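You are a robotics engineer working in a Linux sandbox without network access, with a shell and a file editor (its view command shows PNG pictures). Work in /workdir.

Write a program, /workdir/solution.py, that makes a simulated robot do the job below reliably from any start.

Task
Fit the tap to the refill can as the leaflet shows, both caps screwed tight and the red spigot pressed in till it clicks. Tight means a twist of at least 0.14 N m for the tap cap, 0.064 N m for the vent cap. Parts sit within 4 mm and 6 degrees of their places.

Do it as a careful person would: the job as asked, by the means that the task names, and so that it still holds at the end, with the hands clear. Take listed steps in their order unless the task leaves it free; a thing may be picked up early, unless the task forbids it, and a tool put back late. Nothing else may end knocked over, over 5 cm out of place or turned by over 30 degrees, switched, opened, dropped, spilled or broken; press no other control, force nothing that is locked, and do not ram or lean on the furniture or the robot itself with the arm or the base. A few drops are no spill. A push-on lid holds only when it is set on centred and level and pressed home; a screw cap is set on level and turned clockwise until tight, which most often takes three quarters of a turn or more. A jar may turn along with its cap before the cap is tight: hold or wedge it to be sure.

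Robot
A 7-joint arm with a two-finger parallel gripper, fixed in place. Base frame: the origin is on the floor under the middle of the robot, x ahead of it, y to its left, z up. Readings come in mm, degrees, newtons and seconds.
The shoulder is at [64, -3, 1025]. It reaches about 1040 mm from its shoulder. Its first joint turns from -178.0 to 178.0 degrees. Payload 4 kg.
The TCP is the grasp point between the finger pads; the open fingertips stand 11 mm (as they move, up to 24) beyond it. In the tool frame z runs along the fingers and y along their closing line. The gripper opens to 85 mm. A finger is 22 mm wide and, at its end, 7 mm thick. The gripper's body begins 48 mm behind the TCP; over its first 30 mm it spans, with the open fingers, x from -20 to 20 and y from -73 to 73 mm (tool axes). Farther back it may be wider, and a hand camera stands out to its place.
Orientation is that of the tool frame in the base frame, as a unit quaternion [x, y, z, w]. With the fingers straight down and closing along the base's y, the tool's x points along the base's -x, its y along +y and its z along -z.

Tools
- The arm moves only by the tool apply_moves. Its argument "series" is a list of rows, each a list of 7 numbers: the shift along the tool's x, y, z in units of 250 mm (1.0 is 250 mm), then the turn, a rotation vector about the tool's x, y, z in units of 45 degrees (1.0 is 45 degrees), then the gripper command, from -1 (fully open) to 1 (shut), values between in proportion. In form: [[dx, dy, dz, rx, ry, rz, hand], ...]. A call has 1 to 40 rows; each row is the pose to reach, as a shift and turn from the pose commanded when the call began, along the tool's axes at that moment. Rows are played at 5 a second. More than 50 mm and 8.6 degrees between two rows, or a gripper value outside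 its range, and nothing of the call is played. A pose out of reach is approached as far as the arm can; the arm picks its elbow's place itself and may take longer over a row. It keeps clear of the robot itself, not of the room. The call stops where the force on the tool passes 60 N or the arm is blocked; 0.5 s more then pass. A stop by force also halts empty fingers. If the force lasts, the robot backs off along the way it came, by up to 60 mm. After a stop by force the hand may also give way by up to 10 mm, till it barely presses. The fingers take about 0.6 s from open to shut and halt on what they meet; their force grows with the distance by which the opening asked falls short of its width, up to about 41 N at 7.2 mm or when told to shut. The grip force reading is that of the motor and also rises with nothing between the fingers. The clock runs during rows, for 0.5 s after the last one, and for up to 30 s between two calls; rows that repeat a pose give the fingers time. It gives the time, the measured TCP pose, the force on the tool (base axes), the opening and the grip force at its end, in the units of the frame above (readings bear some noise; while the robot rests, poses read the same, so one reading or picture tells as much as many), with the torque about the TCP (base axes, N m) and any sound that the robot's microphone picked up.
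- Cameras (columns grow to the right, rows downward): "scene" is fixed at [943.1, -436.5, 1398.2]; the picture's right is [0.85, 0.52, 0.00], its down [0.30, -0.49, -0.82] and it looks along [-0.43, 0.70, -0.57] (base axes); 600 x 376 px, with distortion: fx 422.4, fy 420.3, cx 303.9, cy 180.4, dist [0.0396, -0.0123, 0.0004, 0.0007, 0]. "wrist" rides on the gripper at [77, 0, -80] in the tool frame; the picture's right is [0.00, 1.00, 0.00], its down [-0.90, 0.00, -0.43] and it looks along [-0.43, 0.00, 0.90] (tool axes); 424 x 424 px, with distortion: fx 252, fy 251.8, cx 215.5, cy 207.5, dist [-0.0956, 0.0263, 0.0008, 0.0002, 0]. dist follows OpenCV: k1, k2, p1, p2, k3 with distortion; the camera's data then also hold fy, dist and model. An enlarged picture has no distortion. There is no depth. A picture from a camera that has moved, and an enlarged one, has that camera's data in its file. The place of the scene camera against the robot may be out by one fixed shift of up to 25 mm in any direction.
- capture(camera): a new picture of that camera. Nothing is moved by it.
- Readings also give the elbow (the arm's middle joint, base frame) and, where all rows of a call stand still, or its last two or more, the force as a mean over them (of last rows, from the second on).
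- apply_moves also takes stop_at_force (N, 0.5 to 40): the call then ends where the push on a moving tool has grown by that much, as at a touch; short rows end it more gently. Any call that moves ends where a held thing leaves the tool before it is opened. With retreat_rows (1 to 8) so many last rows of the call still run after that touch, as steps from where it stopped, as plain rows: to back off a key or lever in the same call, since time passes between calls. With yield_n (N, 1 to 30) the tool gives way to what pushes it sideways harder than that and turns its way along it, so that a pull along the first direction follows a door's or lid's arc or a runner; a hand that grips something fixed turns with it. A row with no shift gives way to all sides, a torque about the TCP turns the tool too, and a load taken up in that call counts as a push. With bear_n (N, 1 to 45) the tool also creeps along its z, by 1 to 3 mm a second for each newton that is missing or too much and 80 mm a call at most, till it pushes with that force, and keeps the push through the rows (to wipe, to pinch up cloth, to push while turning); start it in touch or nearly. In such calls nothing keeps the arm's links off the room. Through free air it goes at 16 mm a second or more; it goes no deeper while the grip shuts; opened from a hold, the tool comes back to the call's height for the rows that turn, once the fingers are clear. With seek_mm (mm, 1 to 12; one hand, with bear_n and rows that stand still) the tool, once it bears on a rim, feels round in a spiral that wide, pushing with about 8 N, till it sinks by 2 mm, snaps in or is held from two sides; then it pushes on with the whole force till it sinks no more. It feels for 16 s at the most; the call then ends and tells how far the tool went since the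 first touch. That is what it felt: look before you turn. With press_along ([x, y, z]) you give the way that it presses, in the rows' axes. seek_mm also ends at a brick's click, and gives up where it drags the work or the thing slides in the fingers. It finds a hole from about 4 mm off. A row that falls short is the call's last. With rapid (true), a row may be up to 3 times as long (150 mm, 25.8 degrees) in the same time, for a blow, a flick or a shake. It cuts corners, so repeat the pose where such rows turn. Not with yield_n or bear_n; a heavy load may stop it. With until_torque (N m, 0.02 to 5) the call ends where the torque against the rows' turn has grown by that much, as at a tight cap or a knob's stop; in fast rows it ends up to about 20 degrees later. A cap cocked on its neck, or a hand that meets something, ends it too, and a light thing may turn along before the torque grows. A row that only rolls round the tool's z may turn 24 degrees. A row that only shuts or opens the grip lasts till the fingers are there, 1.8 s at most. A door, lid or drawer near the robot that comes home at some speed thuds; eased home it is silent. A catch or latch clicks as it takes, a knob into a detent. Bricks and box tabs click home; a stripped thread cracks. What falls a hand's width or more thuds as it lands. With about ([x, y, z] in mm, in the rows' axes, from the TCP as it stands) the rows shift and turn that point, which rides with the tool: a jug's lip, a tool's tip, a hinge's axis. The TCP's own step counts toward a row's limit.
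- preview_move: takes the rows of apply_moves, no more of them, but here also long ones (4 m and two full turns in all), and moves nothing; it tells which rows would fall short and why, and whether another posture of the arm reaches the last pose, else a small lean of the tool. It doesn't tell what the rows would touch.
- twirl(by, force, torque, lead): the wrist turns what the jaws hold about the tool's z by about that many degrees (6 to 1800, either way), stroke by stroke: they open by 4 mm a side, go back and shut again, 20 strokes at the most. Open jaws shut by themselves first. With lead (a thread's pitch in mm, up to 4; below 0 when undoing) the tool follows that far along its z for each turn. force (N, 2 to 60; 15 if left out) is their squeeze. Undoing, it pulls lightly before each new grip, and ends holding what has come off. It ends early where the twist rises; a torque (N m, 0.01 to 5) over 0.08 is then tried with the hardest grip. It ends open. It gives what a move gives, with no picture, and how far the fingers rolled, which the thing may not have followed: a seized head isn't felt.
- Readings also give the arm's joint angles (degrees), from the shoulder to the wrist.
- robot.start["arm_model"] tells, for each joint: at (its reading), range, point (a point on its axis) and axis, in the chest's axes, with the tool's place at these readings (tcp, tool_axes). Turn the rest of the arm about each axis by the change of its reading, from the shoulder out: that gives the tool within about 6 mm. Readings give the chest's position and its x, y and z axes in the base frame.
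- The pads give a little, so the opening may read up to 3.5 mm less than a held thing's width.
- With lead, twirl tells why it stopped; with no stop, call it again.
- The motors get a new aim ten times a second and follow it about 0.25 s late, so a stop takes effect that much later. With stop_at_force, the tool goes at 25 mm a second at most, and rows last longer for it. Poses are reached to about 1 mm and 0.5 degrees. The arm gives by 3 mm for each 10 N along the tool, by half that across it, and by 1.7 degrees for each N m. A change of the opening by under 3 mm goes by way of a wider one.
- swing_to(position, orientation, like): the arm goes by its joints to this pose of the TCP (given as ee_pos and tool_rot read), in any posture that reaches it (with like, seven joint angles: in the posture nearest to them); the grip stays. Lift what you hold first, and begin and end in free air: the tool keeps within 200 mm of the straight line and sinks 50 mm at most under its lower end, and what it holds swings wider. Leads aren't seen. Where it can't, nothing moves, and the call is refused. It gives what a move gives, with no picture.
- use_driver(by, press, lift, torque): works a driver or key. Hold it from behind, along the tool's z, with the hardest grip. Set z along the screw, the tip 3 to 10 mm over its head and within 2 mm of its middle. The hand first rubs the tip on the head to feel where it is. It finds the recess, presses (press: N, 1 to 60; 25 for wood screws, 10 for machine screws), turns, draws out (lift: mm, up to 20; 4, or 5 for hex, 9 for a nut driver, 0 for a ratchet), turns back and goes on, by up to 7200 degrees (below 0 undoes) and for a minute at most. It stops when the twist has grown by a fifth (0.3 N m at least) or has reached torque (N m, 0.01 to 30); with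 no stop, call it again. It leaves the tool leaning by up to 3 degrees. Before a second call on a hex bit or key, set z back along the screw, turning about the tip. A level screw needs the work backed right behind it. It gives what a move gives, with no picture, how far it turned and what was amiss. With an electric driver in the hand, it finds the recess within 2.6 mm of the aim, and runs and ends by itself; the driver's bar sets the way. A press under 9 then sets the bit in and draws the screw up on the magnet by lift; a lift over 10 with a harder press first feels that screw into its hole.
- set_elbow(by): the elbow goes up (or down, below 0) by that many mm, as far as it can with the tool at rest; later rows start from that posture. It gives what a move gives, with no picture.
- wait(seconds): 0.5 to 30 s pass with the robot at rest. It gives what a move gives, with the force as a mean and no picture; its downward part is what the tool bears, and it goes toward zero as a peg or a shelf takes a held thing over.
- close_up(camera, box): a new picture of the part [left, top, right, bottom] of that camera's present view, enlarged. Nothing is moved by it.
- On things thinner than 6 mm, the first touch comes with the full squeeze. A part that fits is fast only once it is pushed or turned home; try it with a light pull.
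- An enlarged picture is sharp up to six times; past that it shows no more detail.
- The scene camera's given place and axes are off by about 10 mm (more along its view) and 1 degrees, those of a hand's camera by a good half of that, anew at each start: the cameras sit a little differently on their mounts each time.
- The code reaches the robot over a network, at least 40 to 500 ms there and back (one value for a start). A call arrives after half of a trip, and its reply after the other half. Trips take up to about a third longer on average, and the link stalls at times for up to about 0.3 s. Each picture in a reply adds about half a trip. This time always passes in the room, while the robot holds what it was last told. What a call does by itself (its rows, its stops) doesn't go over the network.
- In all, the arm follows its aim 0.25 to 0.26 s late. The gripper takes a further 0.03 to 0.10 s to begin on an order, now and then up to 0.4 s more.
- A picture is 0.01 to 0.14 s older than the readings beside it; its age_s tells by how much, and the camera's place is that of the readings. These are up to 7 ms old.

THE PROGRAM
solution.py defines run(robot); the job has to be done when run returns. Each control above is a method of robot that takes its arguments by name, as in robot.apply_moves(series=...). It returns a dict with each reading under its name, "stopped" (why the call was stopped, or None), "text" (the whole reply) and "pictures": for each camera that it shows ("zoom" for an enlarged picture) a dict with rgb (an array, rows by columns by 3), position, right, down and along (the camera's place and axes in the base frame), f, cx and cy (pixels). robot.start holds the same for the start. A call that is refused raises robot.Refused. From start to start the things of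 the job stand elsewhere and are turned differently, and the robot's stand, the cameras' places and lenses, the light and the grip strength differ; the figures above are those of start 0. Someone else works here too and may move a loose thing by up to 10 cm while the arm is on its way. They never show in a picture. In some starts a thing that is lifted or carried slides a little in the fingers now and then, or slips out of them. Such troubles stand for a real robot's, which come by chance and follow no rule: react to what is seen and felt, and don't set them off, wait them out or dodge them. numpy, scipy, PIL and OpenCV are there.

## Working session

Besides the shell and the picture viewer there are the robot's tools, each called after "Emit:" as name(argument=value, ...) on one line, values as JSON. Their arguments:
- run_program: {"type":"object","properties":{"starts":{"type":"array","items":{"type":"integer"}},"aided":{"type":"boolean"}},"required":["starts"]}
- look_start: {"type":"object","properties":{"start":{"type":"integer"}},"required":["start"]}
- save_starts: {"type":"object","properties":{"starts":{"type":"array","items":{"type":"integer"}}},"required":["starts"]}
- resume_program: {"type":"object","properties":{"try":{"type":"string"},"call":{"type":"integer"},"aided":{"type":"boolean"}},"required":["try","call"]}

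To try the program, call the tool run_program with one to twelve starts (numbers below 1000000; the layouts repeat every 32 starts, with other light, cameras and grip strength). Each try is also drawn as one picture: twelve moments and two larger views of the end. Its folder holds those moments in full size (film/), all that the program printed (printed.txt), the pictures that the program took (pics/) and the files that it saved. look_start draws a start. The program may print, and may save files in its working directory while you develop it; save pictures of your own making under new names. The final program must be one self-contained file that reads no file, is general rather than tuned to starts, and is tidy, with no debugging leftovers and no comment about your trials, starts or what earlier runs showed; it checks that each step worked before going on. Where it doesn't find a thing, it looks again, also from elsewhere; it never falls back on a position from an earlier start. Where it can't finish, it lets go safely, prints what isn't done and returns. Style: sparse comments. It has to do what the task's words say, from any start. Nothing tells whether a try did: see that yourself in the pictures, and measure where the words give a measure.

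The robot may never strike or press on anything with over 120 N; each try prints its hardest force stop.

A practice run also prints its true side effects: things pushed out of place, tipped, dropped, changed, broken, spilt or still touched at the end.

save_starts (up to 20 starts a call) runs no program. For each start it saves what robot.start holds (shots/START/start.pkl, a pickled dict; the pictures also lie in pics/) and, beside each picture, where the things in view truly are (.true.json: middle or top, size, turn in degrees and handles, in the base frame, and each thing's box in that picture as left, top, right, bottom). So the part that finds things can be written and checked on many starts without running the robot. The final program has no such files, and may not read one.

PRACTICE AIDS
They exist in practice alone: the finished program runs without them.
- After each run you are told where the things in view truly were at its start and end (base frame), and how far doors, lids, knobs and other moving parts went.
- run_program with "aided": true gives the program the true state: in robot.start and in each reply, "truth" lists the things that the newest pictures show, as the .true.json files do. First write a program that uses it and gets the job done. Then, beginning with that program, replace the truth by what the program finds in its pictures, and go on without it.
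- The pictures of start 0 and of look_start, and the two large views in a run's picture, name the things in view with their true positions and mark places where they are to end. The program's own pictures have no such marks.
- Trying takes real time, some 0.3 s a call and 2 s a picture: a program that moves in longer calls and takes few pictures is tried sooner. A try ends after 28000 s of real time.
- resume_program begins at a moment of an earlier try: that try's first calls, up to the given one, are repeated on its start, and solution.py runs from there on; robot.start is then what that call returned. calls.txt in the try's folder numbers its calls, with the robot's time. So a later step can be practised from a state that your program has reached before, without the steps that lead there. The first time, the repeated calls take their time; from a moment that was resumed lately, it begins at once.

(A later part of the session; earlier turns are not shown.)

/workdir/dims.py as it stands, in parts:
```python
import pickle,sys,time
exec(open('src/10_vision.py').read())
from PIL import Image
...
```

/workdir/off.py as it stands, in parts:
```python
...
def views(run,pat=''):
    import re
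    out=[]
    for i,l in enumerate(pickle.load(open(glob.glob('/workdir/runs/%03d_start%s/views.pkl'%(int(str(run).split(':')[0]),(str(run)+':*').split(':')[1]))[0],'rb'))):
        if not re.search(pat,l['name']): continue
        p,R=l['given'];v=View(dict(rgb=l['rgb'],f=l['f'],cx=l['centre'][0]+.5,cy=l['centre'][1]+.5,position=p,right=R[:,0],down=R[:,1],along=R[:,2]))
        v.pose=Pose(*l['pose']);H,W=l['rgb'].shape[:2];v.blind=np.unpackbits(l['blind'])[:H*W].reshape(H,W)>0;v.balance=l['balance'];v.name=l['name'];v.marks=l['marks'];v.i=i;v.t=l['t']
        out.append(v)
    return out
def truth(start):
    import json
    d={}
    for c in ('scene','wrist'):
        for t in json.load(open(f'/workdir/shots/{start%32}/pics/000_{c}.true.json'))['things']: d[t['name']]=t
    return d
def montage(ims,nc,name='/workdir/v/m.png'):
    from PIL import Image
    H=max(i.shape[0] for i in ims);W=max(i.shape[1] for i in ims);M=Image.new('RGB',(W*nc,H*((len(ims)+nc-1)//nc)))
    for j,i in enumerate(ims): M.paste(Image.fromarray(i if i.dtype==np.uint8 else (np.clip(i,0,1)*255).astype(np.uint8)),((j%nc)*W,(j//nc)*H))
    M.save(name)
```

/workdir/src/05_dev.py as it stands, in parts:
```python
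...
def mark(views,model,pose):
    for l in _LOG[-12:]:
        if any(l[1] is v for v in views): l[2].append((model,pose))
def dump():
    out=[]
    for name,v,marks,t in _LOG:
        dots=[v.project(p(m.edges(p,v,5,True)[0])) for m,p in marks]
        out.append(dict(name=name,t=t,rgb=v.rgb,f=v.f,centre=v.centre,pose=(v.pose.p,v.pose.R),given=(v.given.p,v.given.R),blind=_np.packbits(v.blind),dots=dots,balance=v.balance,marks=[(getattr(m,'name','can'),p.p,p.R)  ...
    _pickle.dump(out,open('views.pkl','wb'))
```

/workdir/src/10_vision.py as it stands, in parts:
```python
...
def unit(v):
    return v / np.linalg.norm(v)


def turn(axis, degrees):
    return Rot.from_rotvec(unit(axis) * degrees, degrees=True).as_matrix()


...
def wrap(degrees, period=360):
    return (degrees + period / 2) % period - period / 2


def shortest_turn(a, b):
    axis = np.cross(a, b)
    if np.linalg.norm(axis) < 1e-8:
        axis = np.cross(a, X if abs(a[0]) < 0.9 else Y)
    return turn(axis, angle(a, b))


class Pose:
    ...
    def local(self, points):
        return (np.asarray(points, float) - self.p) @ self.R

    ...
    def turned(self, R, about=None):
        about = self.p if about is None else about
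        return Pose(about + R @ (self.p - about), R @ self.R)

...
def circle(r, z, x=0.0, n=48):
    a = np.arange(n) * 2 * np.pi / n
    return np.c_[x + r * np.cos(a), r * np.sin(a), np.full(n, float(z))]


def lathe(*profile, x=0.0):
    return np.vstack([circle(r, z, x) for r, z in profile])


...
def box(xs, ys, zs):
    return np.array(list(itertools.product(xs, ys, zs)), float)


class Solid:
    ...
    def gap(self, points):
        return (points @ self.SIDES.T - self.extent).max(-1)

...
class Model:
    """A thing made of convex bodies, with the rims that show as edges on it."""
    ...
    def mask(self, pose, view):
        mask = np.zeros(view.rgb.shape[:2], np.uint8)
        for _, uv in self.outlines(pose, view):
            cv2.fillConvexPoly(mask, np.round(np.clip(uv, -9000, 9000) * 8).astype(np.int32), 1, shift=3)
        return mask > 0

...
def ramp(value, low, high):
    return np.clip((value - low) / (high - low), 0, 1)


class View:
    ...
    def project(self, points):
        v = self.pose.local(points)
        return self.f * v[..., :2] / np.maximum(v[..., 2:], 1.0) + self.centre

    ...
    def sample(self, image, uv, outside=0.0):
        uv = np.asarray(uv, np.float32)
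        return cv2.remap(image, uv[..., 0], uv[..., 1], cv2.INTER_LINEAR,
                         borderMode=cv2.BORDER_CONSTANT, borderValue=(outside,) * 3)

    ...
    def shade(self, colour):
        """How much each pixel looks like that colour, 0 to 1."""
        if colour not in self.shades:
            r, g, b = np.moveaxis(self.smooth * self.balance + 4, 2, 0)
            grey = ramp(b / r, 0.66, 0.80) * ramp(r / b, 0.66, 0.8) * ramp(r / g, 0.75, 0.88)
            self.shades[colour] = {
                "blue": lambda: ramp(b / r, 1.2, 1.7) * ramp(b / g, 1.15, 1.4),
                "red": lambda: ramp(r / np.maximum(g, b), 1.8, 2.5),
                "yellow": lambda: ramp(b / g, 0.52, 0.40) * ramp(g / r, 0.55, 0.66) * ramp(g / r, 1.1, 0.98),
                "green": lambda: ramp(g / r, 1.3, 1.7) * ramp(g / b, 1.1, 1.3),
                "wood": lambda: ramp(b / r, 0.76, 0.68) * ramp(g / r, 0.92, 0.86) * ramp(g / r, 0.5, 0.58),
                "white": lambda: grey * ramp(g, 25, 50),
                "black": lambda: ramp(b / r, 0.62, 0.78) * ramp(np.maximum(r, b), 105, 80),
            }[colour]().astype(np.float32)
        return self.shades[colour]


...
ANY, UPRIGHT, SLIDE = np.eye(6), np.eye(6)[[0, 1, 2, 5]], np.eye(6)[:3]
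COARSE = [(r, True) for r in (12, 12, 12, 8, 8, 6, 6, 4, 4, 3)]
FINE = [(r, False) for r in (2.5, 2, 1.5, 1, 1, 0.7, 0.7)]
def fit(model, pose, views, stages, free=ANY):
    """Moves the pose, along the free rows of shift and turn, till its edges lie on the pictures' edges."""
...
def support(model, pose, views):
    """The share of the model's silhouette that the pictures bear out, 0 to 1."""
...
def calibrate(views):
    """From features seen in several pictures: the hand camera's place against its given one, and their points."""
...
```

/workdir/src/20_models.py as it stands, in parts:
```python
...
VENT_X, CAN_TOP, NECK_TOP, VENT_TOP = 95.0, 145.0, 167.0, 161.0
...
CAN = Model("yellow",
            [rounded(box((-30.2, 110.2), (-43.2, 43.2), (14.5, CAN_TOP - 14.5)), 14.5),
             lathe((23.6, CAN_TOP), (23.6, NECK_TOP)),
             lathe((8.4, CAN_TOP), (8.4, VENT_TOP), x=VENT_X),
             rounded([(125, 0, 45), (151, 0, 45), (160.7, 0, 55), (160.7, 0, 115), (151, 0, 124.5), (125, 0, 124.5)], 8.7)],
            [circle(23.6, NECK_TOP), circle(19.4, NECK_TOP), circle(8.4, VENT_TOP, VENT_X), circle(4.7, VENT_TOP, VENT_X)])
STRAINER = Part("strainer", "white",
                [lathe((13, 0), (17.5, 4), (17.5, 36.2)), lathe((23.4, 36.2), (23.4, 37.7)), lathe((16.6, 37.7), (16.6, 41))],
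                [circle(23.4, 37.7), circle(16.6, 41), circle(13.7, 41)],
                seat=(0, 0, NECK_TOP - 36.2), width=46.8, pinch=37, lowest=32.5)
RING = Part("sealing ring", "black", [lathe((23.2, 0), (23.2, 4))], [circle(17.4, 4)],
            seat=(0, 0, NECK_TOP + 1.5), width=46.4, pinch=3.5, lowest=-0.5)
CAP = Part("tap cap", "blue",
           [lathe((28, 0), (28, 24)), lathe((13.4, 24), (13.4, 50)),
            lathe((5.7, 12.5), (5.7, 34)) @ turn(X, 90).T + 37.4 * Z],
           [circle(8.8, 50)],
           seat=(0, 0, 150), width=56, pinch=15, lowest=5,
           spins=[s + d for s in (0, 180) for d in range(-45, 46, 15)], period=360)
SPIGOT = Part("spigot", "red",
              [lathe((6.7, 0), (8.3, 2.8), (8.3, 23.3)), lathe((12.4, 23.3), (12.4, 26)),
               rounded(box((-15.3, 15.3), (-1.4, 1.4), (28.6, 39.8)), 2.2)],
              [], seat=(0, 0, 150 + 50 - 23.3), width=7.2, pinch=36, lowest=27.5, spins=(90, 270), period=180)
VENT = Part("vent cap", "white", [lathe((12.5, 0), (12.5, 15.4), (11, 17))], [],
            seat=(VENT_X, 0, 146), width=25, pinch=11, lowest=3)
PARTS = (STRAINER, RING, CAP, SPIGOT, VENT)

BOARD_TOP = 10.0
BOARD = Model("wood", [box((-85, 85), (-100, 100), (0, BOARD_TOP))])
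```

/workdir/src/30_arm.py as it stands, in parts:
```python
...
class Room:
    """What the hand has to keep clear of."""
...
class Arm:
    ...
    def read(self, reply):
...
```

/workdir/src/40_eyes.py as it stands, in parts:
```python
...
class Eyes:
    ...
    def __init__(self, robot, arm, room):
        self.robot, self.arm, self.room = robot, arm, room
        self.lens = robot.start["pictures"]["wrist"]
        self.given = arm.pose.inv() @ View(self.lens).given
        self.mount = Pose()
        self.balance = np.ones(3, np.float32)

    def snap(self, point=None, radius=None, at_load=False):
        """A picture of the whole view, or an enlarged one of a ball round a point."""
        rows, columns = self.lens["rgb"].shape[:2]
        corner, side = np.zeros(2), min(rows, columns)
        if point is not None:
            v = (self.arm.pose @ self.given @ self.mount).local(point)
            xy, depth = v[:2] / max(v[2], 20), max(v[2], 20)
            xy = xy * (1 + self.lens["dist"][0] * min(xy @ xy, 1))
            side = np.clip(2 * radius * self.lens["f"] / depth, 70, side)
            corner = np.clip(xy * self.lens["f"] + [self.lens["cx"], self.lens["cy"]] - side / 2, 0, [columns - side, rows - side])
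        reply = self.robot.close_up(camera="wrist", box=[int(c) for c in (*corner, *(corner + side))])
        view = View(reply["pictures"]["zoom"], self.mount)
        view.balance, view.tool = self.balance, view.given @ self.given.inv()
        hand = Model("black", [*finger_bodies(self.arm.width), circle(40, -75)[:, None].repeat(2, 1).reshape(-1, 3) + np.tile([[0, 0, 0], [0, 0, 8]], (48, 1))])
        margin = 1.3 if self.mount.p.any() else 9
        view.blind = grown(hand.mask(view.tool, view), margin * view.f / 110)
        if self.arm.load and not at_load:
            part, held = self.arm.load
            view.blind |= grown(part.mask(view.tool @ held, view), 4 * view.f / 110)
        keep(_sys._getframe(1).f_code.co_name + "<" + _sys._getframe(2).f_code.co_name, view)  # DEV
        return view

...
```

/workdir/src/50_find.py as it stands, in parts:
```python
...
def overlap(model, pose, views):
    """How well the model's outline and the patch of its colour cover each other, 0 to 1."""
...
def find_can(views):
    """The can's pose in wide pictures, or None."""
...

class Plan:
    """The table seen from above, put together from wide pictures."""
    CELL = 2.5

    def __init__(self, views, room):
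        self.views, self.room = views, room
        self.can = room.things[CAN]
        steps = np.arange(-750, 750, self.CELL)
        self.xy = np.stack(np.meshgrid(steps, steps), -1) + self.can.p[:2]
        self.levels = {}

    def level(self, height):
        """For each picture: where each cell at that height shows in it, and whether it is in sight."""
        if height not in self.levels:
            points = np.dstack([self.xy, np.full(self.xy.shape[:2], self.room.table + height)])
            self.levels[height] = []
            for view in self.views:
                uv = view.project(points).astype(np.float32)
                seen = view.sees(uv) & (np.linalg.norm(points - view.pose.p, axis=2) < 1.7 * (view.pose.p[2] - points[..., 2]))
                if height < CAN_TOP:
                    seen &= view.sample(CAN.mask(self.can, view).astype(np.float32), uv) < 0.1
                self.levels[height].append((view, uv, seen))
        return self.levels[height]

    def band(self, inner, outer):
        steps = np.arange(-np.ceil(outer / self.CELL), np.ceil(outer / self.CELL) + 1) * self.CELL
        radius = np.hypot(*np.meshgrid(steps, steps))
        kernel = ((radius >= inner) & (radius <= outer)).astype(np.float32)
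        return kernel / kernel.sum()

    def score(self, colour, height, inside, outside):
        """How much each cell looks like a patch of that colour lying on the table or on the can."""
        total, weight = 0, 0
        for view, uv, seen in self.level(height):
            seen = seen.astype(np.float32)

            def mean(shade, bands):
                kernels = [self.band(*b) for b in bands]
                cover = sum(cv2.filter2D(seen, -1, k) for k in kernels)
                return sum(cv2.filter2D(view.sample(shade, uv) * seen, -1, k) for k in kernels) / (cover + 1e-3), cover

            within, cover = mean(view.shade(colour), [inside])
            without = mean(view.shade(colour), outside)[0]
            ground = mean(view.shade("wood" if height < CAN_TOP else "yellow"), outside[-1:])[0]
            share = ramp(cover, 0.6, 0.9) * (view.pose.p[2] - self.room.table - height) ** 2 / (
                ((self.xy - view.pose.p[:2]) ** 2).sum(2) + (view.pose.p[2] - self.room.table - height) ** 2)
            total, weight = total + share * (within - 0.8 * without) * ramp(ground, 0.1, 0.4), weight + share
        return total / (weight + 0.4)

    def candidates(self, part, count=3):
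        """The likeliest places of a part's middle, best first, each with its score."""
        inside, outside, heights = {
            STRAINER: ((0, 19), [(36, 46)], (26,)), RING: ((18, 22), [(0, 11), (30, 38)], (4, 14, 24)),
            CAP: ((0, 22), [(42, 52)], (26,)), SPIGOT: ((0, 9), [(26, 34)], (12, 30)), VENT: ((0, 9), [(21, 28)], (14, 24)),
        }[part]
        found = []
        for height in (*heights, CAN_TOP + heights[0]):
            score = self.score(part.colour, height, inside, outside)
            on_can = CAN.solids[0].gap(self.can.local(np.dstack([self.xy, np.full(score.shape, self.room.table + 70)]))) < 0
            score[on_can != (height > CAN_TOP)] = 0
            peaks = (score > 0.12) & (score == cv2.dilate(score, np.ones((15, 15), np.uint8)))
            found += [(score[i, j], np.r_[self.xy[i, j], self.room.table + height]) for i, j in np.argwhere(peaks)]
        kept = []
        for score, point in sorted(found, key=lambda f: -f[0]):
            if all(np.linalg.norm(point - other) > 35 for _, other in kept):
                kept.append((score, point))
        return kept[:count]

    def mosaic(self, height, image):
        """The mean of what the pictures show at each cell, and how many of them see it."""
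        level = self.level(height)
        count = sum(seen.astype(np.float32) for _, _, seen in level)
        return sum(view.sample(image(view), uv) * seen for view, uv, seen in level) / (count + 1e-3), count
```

View /workdir/v/m.png

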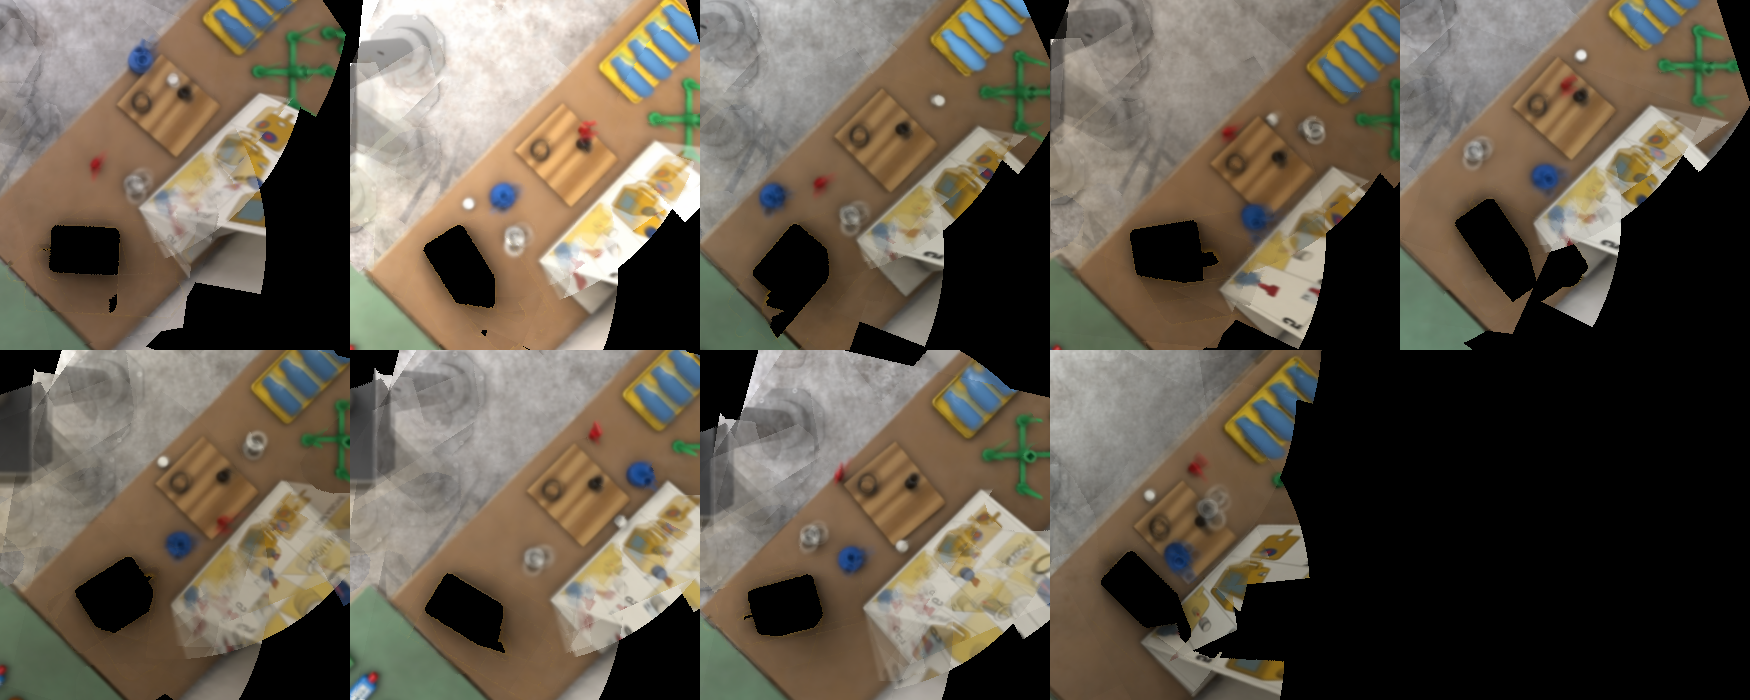

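```bash
cd /workdir; python3 - <<'E'
s=open('src/50_find.py').read()
s=s[:s.index('class Plan:')]+'''class Plan:
    """The table seen from above, put together from wide pictures."""
    CELL = 2.5

    def __init__(self, views, room):
        self.views, self.table, self.can = views, room.table, room.things[CAN]
        steps = np.arange(-700, 700, self.CELL)
        self.xy = np.stack(np.meshgrid(steps, steps), -1) + self.can.p[:2]
        self.on_can = CAN.solids[0].gap(self.can.local(self.points(70))) < 0
        self.weights = {}

    def points(self, height):
        return np.dstack([self.xy, np.full(self.xy.shape[:2], self.table + height)])

    def warp(self, view, image, height):
        lens = np.array([[view.f, 0, view.centre[0]], [0, view.f, view.centre[1]], [0, 0, 1]])
        origin = np.r_[self.xy[0, 0], self.table + height] - view.pose.p
        matrix = lens @ view.pose.R.T @ np.array([X * self.CELL, Y * self.CELL, origin]).T
        return cv2.warpPerspective(image.astype(np.float32), matrix, self.xy.shape[:2],
                                   flags=cv2.INTER_LINEAR | cv2.WARP_INVERSE_MAP)

    def mosaic(self, image, height):
        """What the pictures show at each cell at that height; near and steep pictures count most."""
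        if height not in self.weights:
            self.weights[height] = []
            for view in self.views:
                drop = view.pose.p[2] - self.table - height
                far = ((self.xy - view.pose.p[:2]) ** 2).sum(2).astype(np.float32) + drop ** 2
                seen = ~view.blind & ~(CAN.mask(self.can, view) & (height < CAN_TOP))
                steep = (far < 3 * drop ** 2) * (drop * 450 / far) ** 2
                self.weights[height].append(steep * (self.warp(view, seen, height) > 0.99))
        weights = self.weights[height]
        return (sum(self.warp(v, image(v), height) * w for v, w in zip(self.views, weights))
                / (sum(weights) + 0.03)).astype(np.float32)

    def coloured(self, colour, height):
        return self.mosaic(lambda view: view.shade(colour), height)

    def band(self, inner, outer):
        steps = np.arange(-np.ceil(outer / self.CELL), np.ceil(outer / self.CELL) + 1) * self.CELL
        radius = np.hypot(*np.meshgrid(steps, steps))
        return ((radius >= inner) & (radius <= outer)).astype(np.uint8)

    def mean(self, image, inner, outer):
        kernel = self.band(inner, outer)
        return cv2.filter2D(image, -1, kernel / kernel.sum())

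    def candidates(self, part, count=3):
        """The likeliest places of a part's middle, on the table or on the can, best first."""
        inside, outside, heights = {
            STRAINER: ((0, 20), [(36, 46)], (26, 36)), RING: ((18, 22), [(0, 11), (30, 38)], (4, 14, 24)),
            CAP: ((0, 22), [(42, 52)], (26,)), SPIGOT: ((0, 9), [(26, 34)], (12, 30)),
            VENT: ((0, 9), [(21, 28)], (14, 24))}[part]
        found = []
        for height in (*heights, CAN_TOP + heights[0]):
            shade = self.coloured(part.colour, height)
            shade = cv2.morphologyEx(shade, cv2.MORPH_TOPHAT, self.band(0, part.radius + 16))
            ground = self.mean(self.coloured("wood" if height < CAN_TOP else "yellow", height), *outside[-1])
            score = self.mean(shade, *inside) - 0.8 * np.max([self.mean(shade, *b) for b in outside], axis=0)
            score *= ramp(ground, 0.1, 0.4) * (self.on_can == (height > CAN_TOP))
            peaks = (score > 0.15) & (score == cv2.dilate(score, np.ones((15, 15), np.uint8)))
            found += [(score[i, j], np.r_[self.xy[i, j], self.table + height]) for i, j in np.argwhere(peaks)]
        kept = []
        for score, point in sorted(found, key=lambda f: -f[0]):
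            if all(np.linalg.norm(point - other) > 35 for other in kept[:count]) and len(kept) < count:
                kept.append(point)
                note("  candidate", part.name, round(float(score), 2), point)  # DEV
        return kept

    def board(self):
        """The pose of the parts board, which is yellower than the table, or None."""
        wood = self.coloured("wood", BOARD_TOP) * (1 - self.coloured("yellow", BOARD_TOP)) > 0.7
        tint = self.mosaic(lambda v: (v.smooth[..., 0] - v.smooth[..., 2]) / (v.smooth[..., [0, 2]].sum(2) + 8), BOARD_TOP)
        if wood.sum() < 5000:
            return None
        tan = ((ramp(tint - np.median(tint[wood]), 0.02, 0.07) - 0.5) * wood).astype(np.float32)
        black = self.mean(self.coloured("black", 28), 0, 12)
        best = 0, None
        for yaw in range(0, 180, 4):
            kernel = np.zeros((121, 121), np.float32)
            corners = np.array([(-85, -100, 0), (85, -100, 0), (85, 100, 0), (-85, 100, 0)]) @ turn(Z, yaw).T
            cv2.fillConvexPoly(kernel, np.round(corners[:, :2] / self.CELL + 60).astype(np.int32), 1)
            score = cv2.filter2D(tan, -1, kernel / kernel.sum())
            if score.max() > best[0]:
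                best = score.max(), Pose([*self.xy.reshape(-1, 2)[score.argmax()], self.table], turn(Z, yaw))
        if best[0] < 0.15:
            return None
        pose = fit(Model("wood", [BOARD.solids[0].points]), best[1], self.views, [(r, False) for r in (7, 5, 4, 3)], UPRIGHT[[0, 1, 3]])

        def holder(pose):
            j, i = np.round((pose(HOLDER)[:2] - self.xy[0, 0]) / self.CELL).astype(int).clip(0, len(black) - 1)
            return black[i, j]

        note("  board", round(float(best[0]), 2), pose.p, round(pose.yaw, 1))  # DEV
        return max((pose, pose.turned(turn(Z, 180))), key=holder)

    def clutter(self):
        """Points on brightly coloured things that stand about."""
        gaudy = {v: cv2.dilate(np.maximum(v.shade("green"), v.shade("blue")), np.ones((2, 2), np.uint8)) for v in self.views}
        return np.vstack([self.points(h)[::2, ::2][self.mosaic(gaudy.get, h)[::2, ::2] > 0.7] for h in (14, 24, 36, 50, 65, 80)])


def rating(part, pose, views):
    return support(part, pose, views) + 0.5 * overlap(part, pose, views)


def refine(part, pose, views, free=ANY):
    """The pose fitted from a guess that is some millimetres off."""
    coarse = [(min(reach, 4.5) if part is RING else reach, True) for reach, _ in COARSE]
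    tries = [fit(part, pose, views, coarse + FINE, free), fit(part, pose, views, [(4, False), (3, False)] + FINE, free)]
    return max(tries, key=lambda p: rating(part, p, views))


def hollow_up(pose, views):
    """Whether the vent cap's opening, which shows dark within its rim, is at the end taken for its top."""
    evidence = 0.0
    for view in views:
        facing = unit(view.pose.p - pose(VENT.middle)) @ pose.axis
        if abs(facing) > 0.25:
            z = VENT.height if facing > 0 else 0
            inner, rim = (view.sample(view.smooth[..., 1].copy(), view.project(pose(points))[None])[0] for points in (
                np.vstack([circle(r, z, n=16) for r in (3, 5.5, 8)]), circle(10.6, z)))
            evidence += facing * (1 - np.percentile(inner, 25) / np.median(rim) - 0.1)
            note("    hollow", round(facing, 2), round(1 - np.percentile(inner, 25) / np.median(rim), 2))  # DEV
    return evidence > 0


def recognise(part, middle, views):
    """The part's pose near that point, whichever way it lies, or None."""
    def tries(axes, free):
        for axis, yaw in itertools.product(axes, range(0, part.period or 1, 45)):
            R = shortest_turn(Z, axis) @ turn(Z, yaw)
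            pose = Pose(middle - R @ part.middle, R)
            if part is not RING:
                pose = fit(part, pose, views, [(14, True)] * 3, SLIDE)
            pose = fit(part, refine(part, pose, views, free), views, FINE)
            yield rating(part, pose, views), pose

    best = max(tries([Z], UPRIGHT), key=lambda t: t[0])
    if support(part, best[1], views) < 0.9:
        middle = best[1](part.middle) if best[0] > 0.6 else middle
        axes = [Z, *circle(0.5, 0.87, n=4)] + ([] if part is RING else [-Z, *circle(1, 0, n=8)])
        best = max([(best[0] + 0.02, best[1]), *tries(axes, ANY)], key=lambda t: t[0])
    pose = best[1]
    if part is VENT and hollow_up(pose, views) or part is RING and pose.tilt > 90:
        pose = fit(part, pose.turned(turn(pose.R[:, 0], 180), pose(part.middle)), views, FINE)
    mark(views, part, pose)  # DEV
    note("  recognise", part.name, pose(part.middle), "tilt", round(pose.tilt, 1), "yaw", round(pose.yaw), "sup", round(support(part, pose, views), 2), "ov", round(overlap(part, pose, views), 2))  # DEV
    return pose if support(part, pose, views) > 0.6 and overlap(part, pose, views) > 0.25 else None
'''
open('src/50_find.py','w').write(s)
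s=open('src/10_vision.py').read()
s=s.replace('''"black": lambda: ramp(b / r, 0.62, 0.78) * ramp(np.maximum(r, b), 105, 80),''','''"black": lambda: ramp(b / r, 0.45, 0.65) * ramp(np.maximum(r, b) / np.median(r[~self.blind]), 0.85, 0.6),''')
s=s.replace("self.smooth * self.balance + 4","self.smooth + 4").replace("        self.balance = np.ones(3, np.float32)\n","")
open('src/10_vision.py','w').write(s)
s=open('src/40_eyes.py').read()
s=s.replace("        self.balance = np.ones(3, np.float32)\n","").replace("view.balance, view.tool = self.balance, view.given","view.tool = view.given")
s=s.replace("circle(40, -75)[:, None].repeat(2, 1).reshape(-1, 3) + np.tile([[0, 0, 0], [0, 0, 8]], (48, 1))","lathe((40, -75), (40, -67))")
open('src/40_eyes.py','w').write(s)
s=open('src/20_models.py').read()
s=s[:s.index('BOARD_TOP')]+'''BOARD_TOP, HOLDER = 10.0, np.array([45.0, 30.0, 0])
BOARD = Model("wood", [box((-85, 85), (-100, 100), (0, BOARD_TOP)), lathe((21, 10), (21, 24)) + [-42, -60, 0],
                       lathe((14, 10), (14, 36)) + HOLDER])
'''
open('src/20_models.py','w').write(s)
E
sed -i 's/,balance=v.balance//' src/05_dev.py; sed -i "s/v.balance=l\['balance'\];//" off.py
cat > t1.py <<'E'
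exec(open('/workdir/off.py').read())
import time
ims=[]
B={0:(736,39,-49),1:(740,184,-45),2:(746,180,-45),6:(711,286,-45),7:(711,201,-48),9:(605,251,-45),11:(675,251,-45),12:(621,157,-40),15:(759,120,-43)}
for st in B:
    vs=views(f'6:{st}');T=truth(st);print('==',st,end=' ')
    note=lambda *a:None
    m,pts=calibrate(vs)
    for v in vs: v.pose=v.given@m
    can=find_can(vs)
    room=Room();room.table=can.p[2];room.things[CAN]=can
    pl=Plan(vs,room);t0=time.time()
    for part,n in zip(PARTS,('strainer cup','sealing ring','tap cap','tap spigot','vent cap')):
        L=[];note=lambda *a:L.append((a[2],int(np.linalg.norm(a[3][:2]-T[n]['centre'][:2]))));pl.candidates(part,2);print(*L,end='; ')
    note=lambda *a:None
    b=pl.board();tb=Pose([*B[st][:2],740],turn(Z,B[st][2]));print(round(time.time()-t0,1),b.p-tb.p,round(wrap(b.yaw-tb.yaw),1),end=' ')
    k=pl.mean(pl.coloured('black',28),0,12)*(BOARD.solids[0].gap(tb.local(pl.points(5)))<0);print(tb.local(np.r_[pl.xy.reshape(-1,2)[k.argmax()],0])[:2])
    rgb=np.dstack([pl.mosaic(lambda v:v.smooth[...,k],14) for k in range(3)]).astype(np.uint8)
    for p in pl.clutter():
        j,i=((p[:2]-pl.xy[0,0])/2.5).round().astype(int);rgb[i,j]=(255,0,255-3*(p[2]-740).clip(0,80))
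    ims.append(rgb[30:380,200:550])
montage(ims,5)
E
python3 t1.py
```

```text
== 0 (0.95, 1) (0.69, 368); (0.86, 0) (0.38, 87); (0.96, 4) (0.67, 253); (0.99, 0); (0.99, 1) (0.67, 195); 8.0 [ 0.56 -0.52 -1.37] -180.0 [45.98  6.25]
== 1 (0.97, 1) (0.68, 405); (0.76, 1) (0.29, 309); (0.99, 2) (0.4, 433); (0.98, 4); (0.99, 4) (0.8, 388); 7.4 [-0.95  1.49 -0.55] -179.7 [45.93  8.32]
== 2 (0.95, 0) (0.7, 374); (0.83, 0) (0.27, 280); (0.98, 4) (0.4, 592); (0.98, 0) (0.2, 417); (0.97, 3) (0.78, 251); 7.1 [ 0.55  1.67 -1.04] -179.9 [45.85  8.37]
== 6 (0.97, 2) (0.7, 177); (0.58, 2) (0.31, 404); (0.96, 4) (0.34, 397); (0.99, 3); (0.98, 0) (0.8, 439); 7.7 [-0.89  0.7   0.38] -0.2 [45.79  5.48]
== 7 (0.98, 1) (0.7, 442); (0.88, 0) (0.31, 377); (0.97, 3) (0.56, 443); (0.99, 3); (0.97, 1) (0.68, 243); 7.7 [-0.33  2.62 -0.26] -179.7 [44.22  6.76]
== 9 (0.98, 3) (0.72, 134); (0.76, 0) (0.36, 167); (0.99, 0) (0.41, 438); (0.98, 1); (0.99, 4) (0.77, 501); 7.0 [-1.79  2.6  -0.71] 179.9 [43.9   4.52]
== 11 (0.97, 3) (0.7, 293); (0.79, 1) (0.34, 192); (0.96, 5) (0.51, 164); (0.98, 0); (0.73, 6) (0.68, 66); 7.1 [-0.74  0.88 -1.  ] 179.9 [44.99  6.67]
== 12 (0.98, 2) (0.74, 433); (0.85, 1) (0.34, 199); (0.99, 6) (0.58, 450); (0.91, 1); (0.98, 2) (0.72, 60); 7.5 [-2.39 -0.17 -0.06] -180.0 [45.4   4.35]
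== 15 (0.91, 6) (0.69, 143); (0.75, 3) (0.33, 80); (0.95, 7) (0.52, 344); (0.97, 2) (0.34, 352); (0.94, 5) (0.83, 363); 7.1 [ 0.61 -2.16 -1.77] 179.6 [45.83 -0.14]
```

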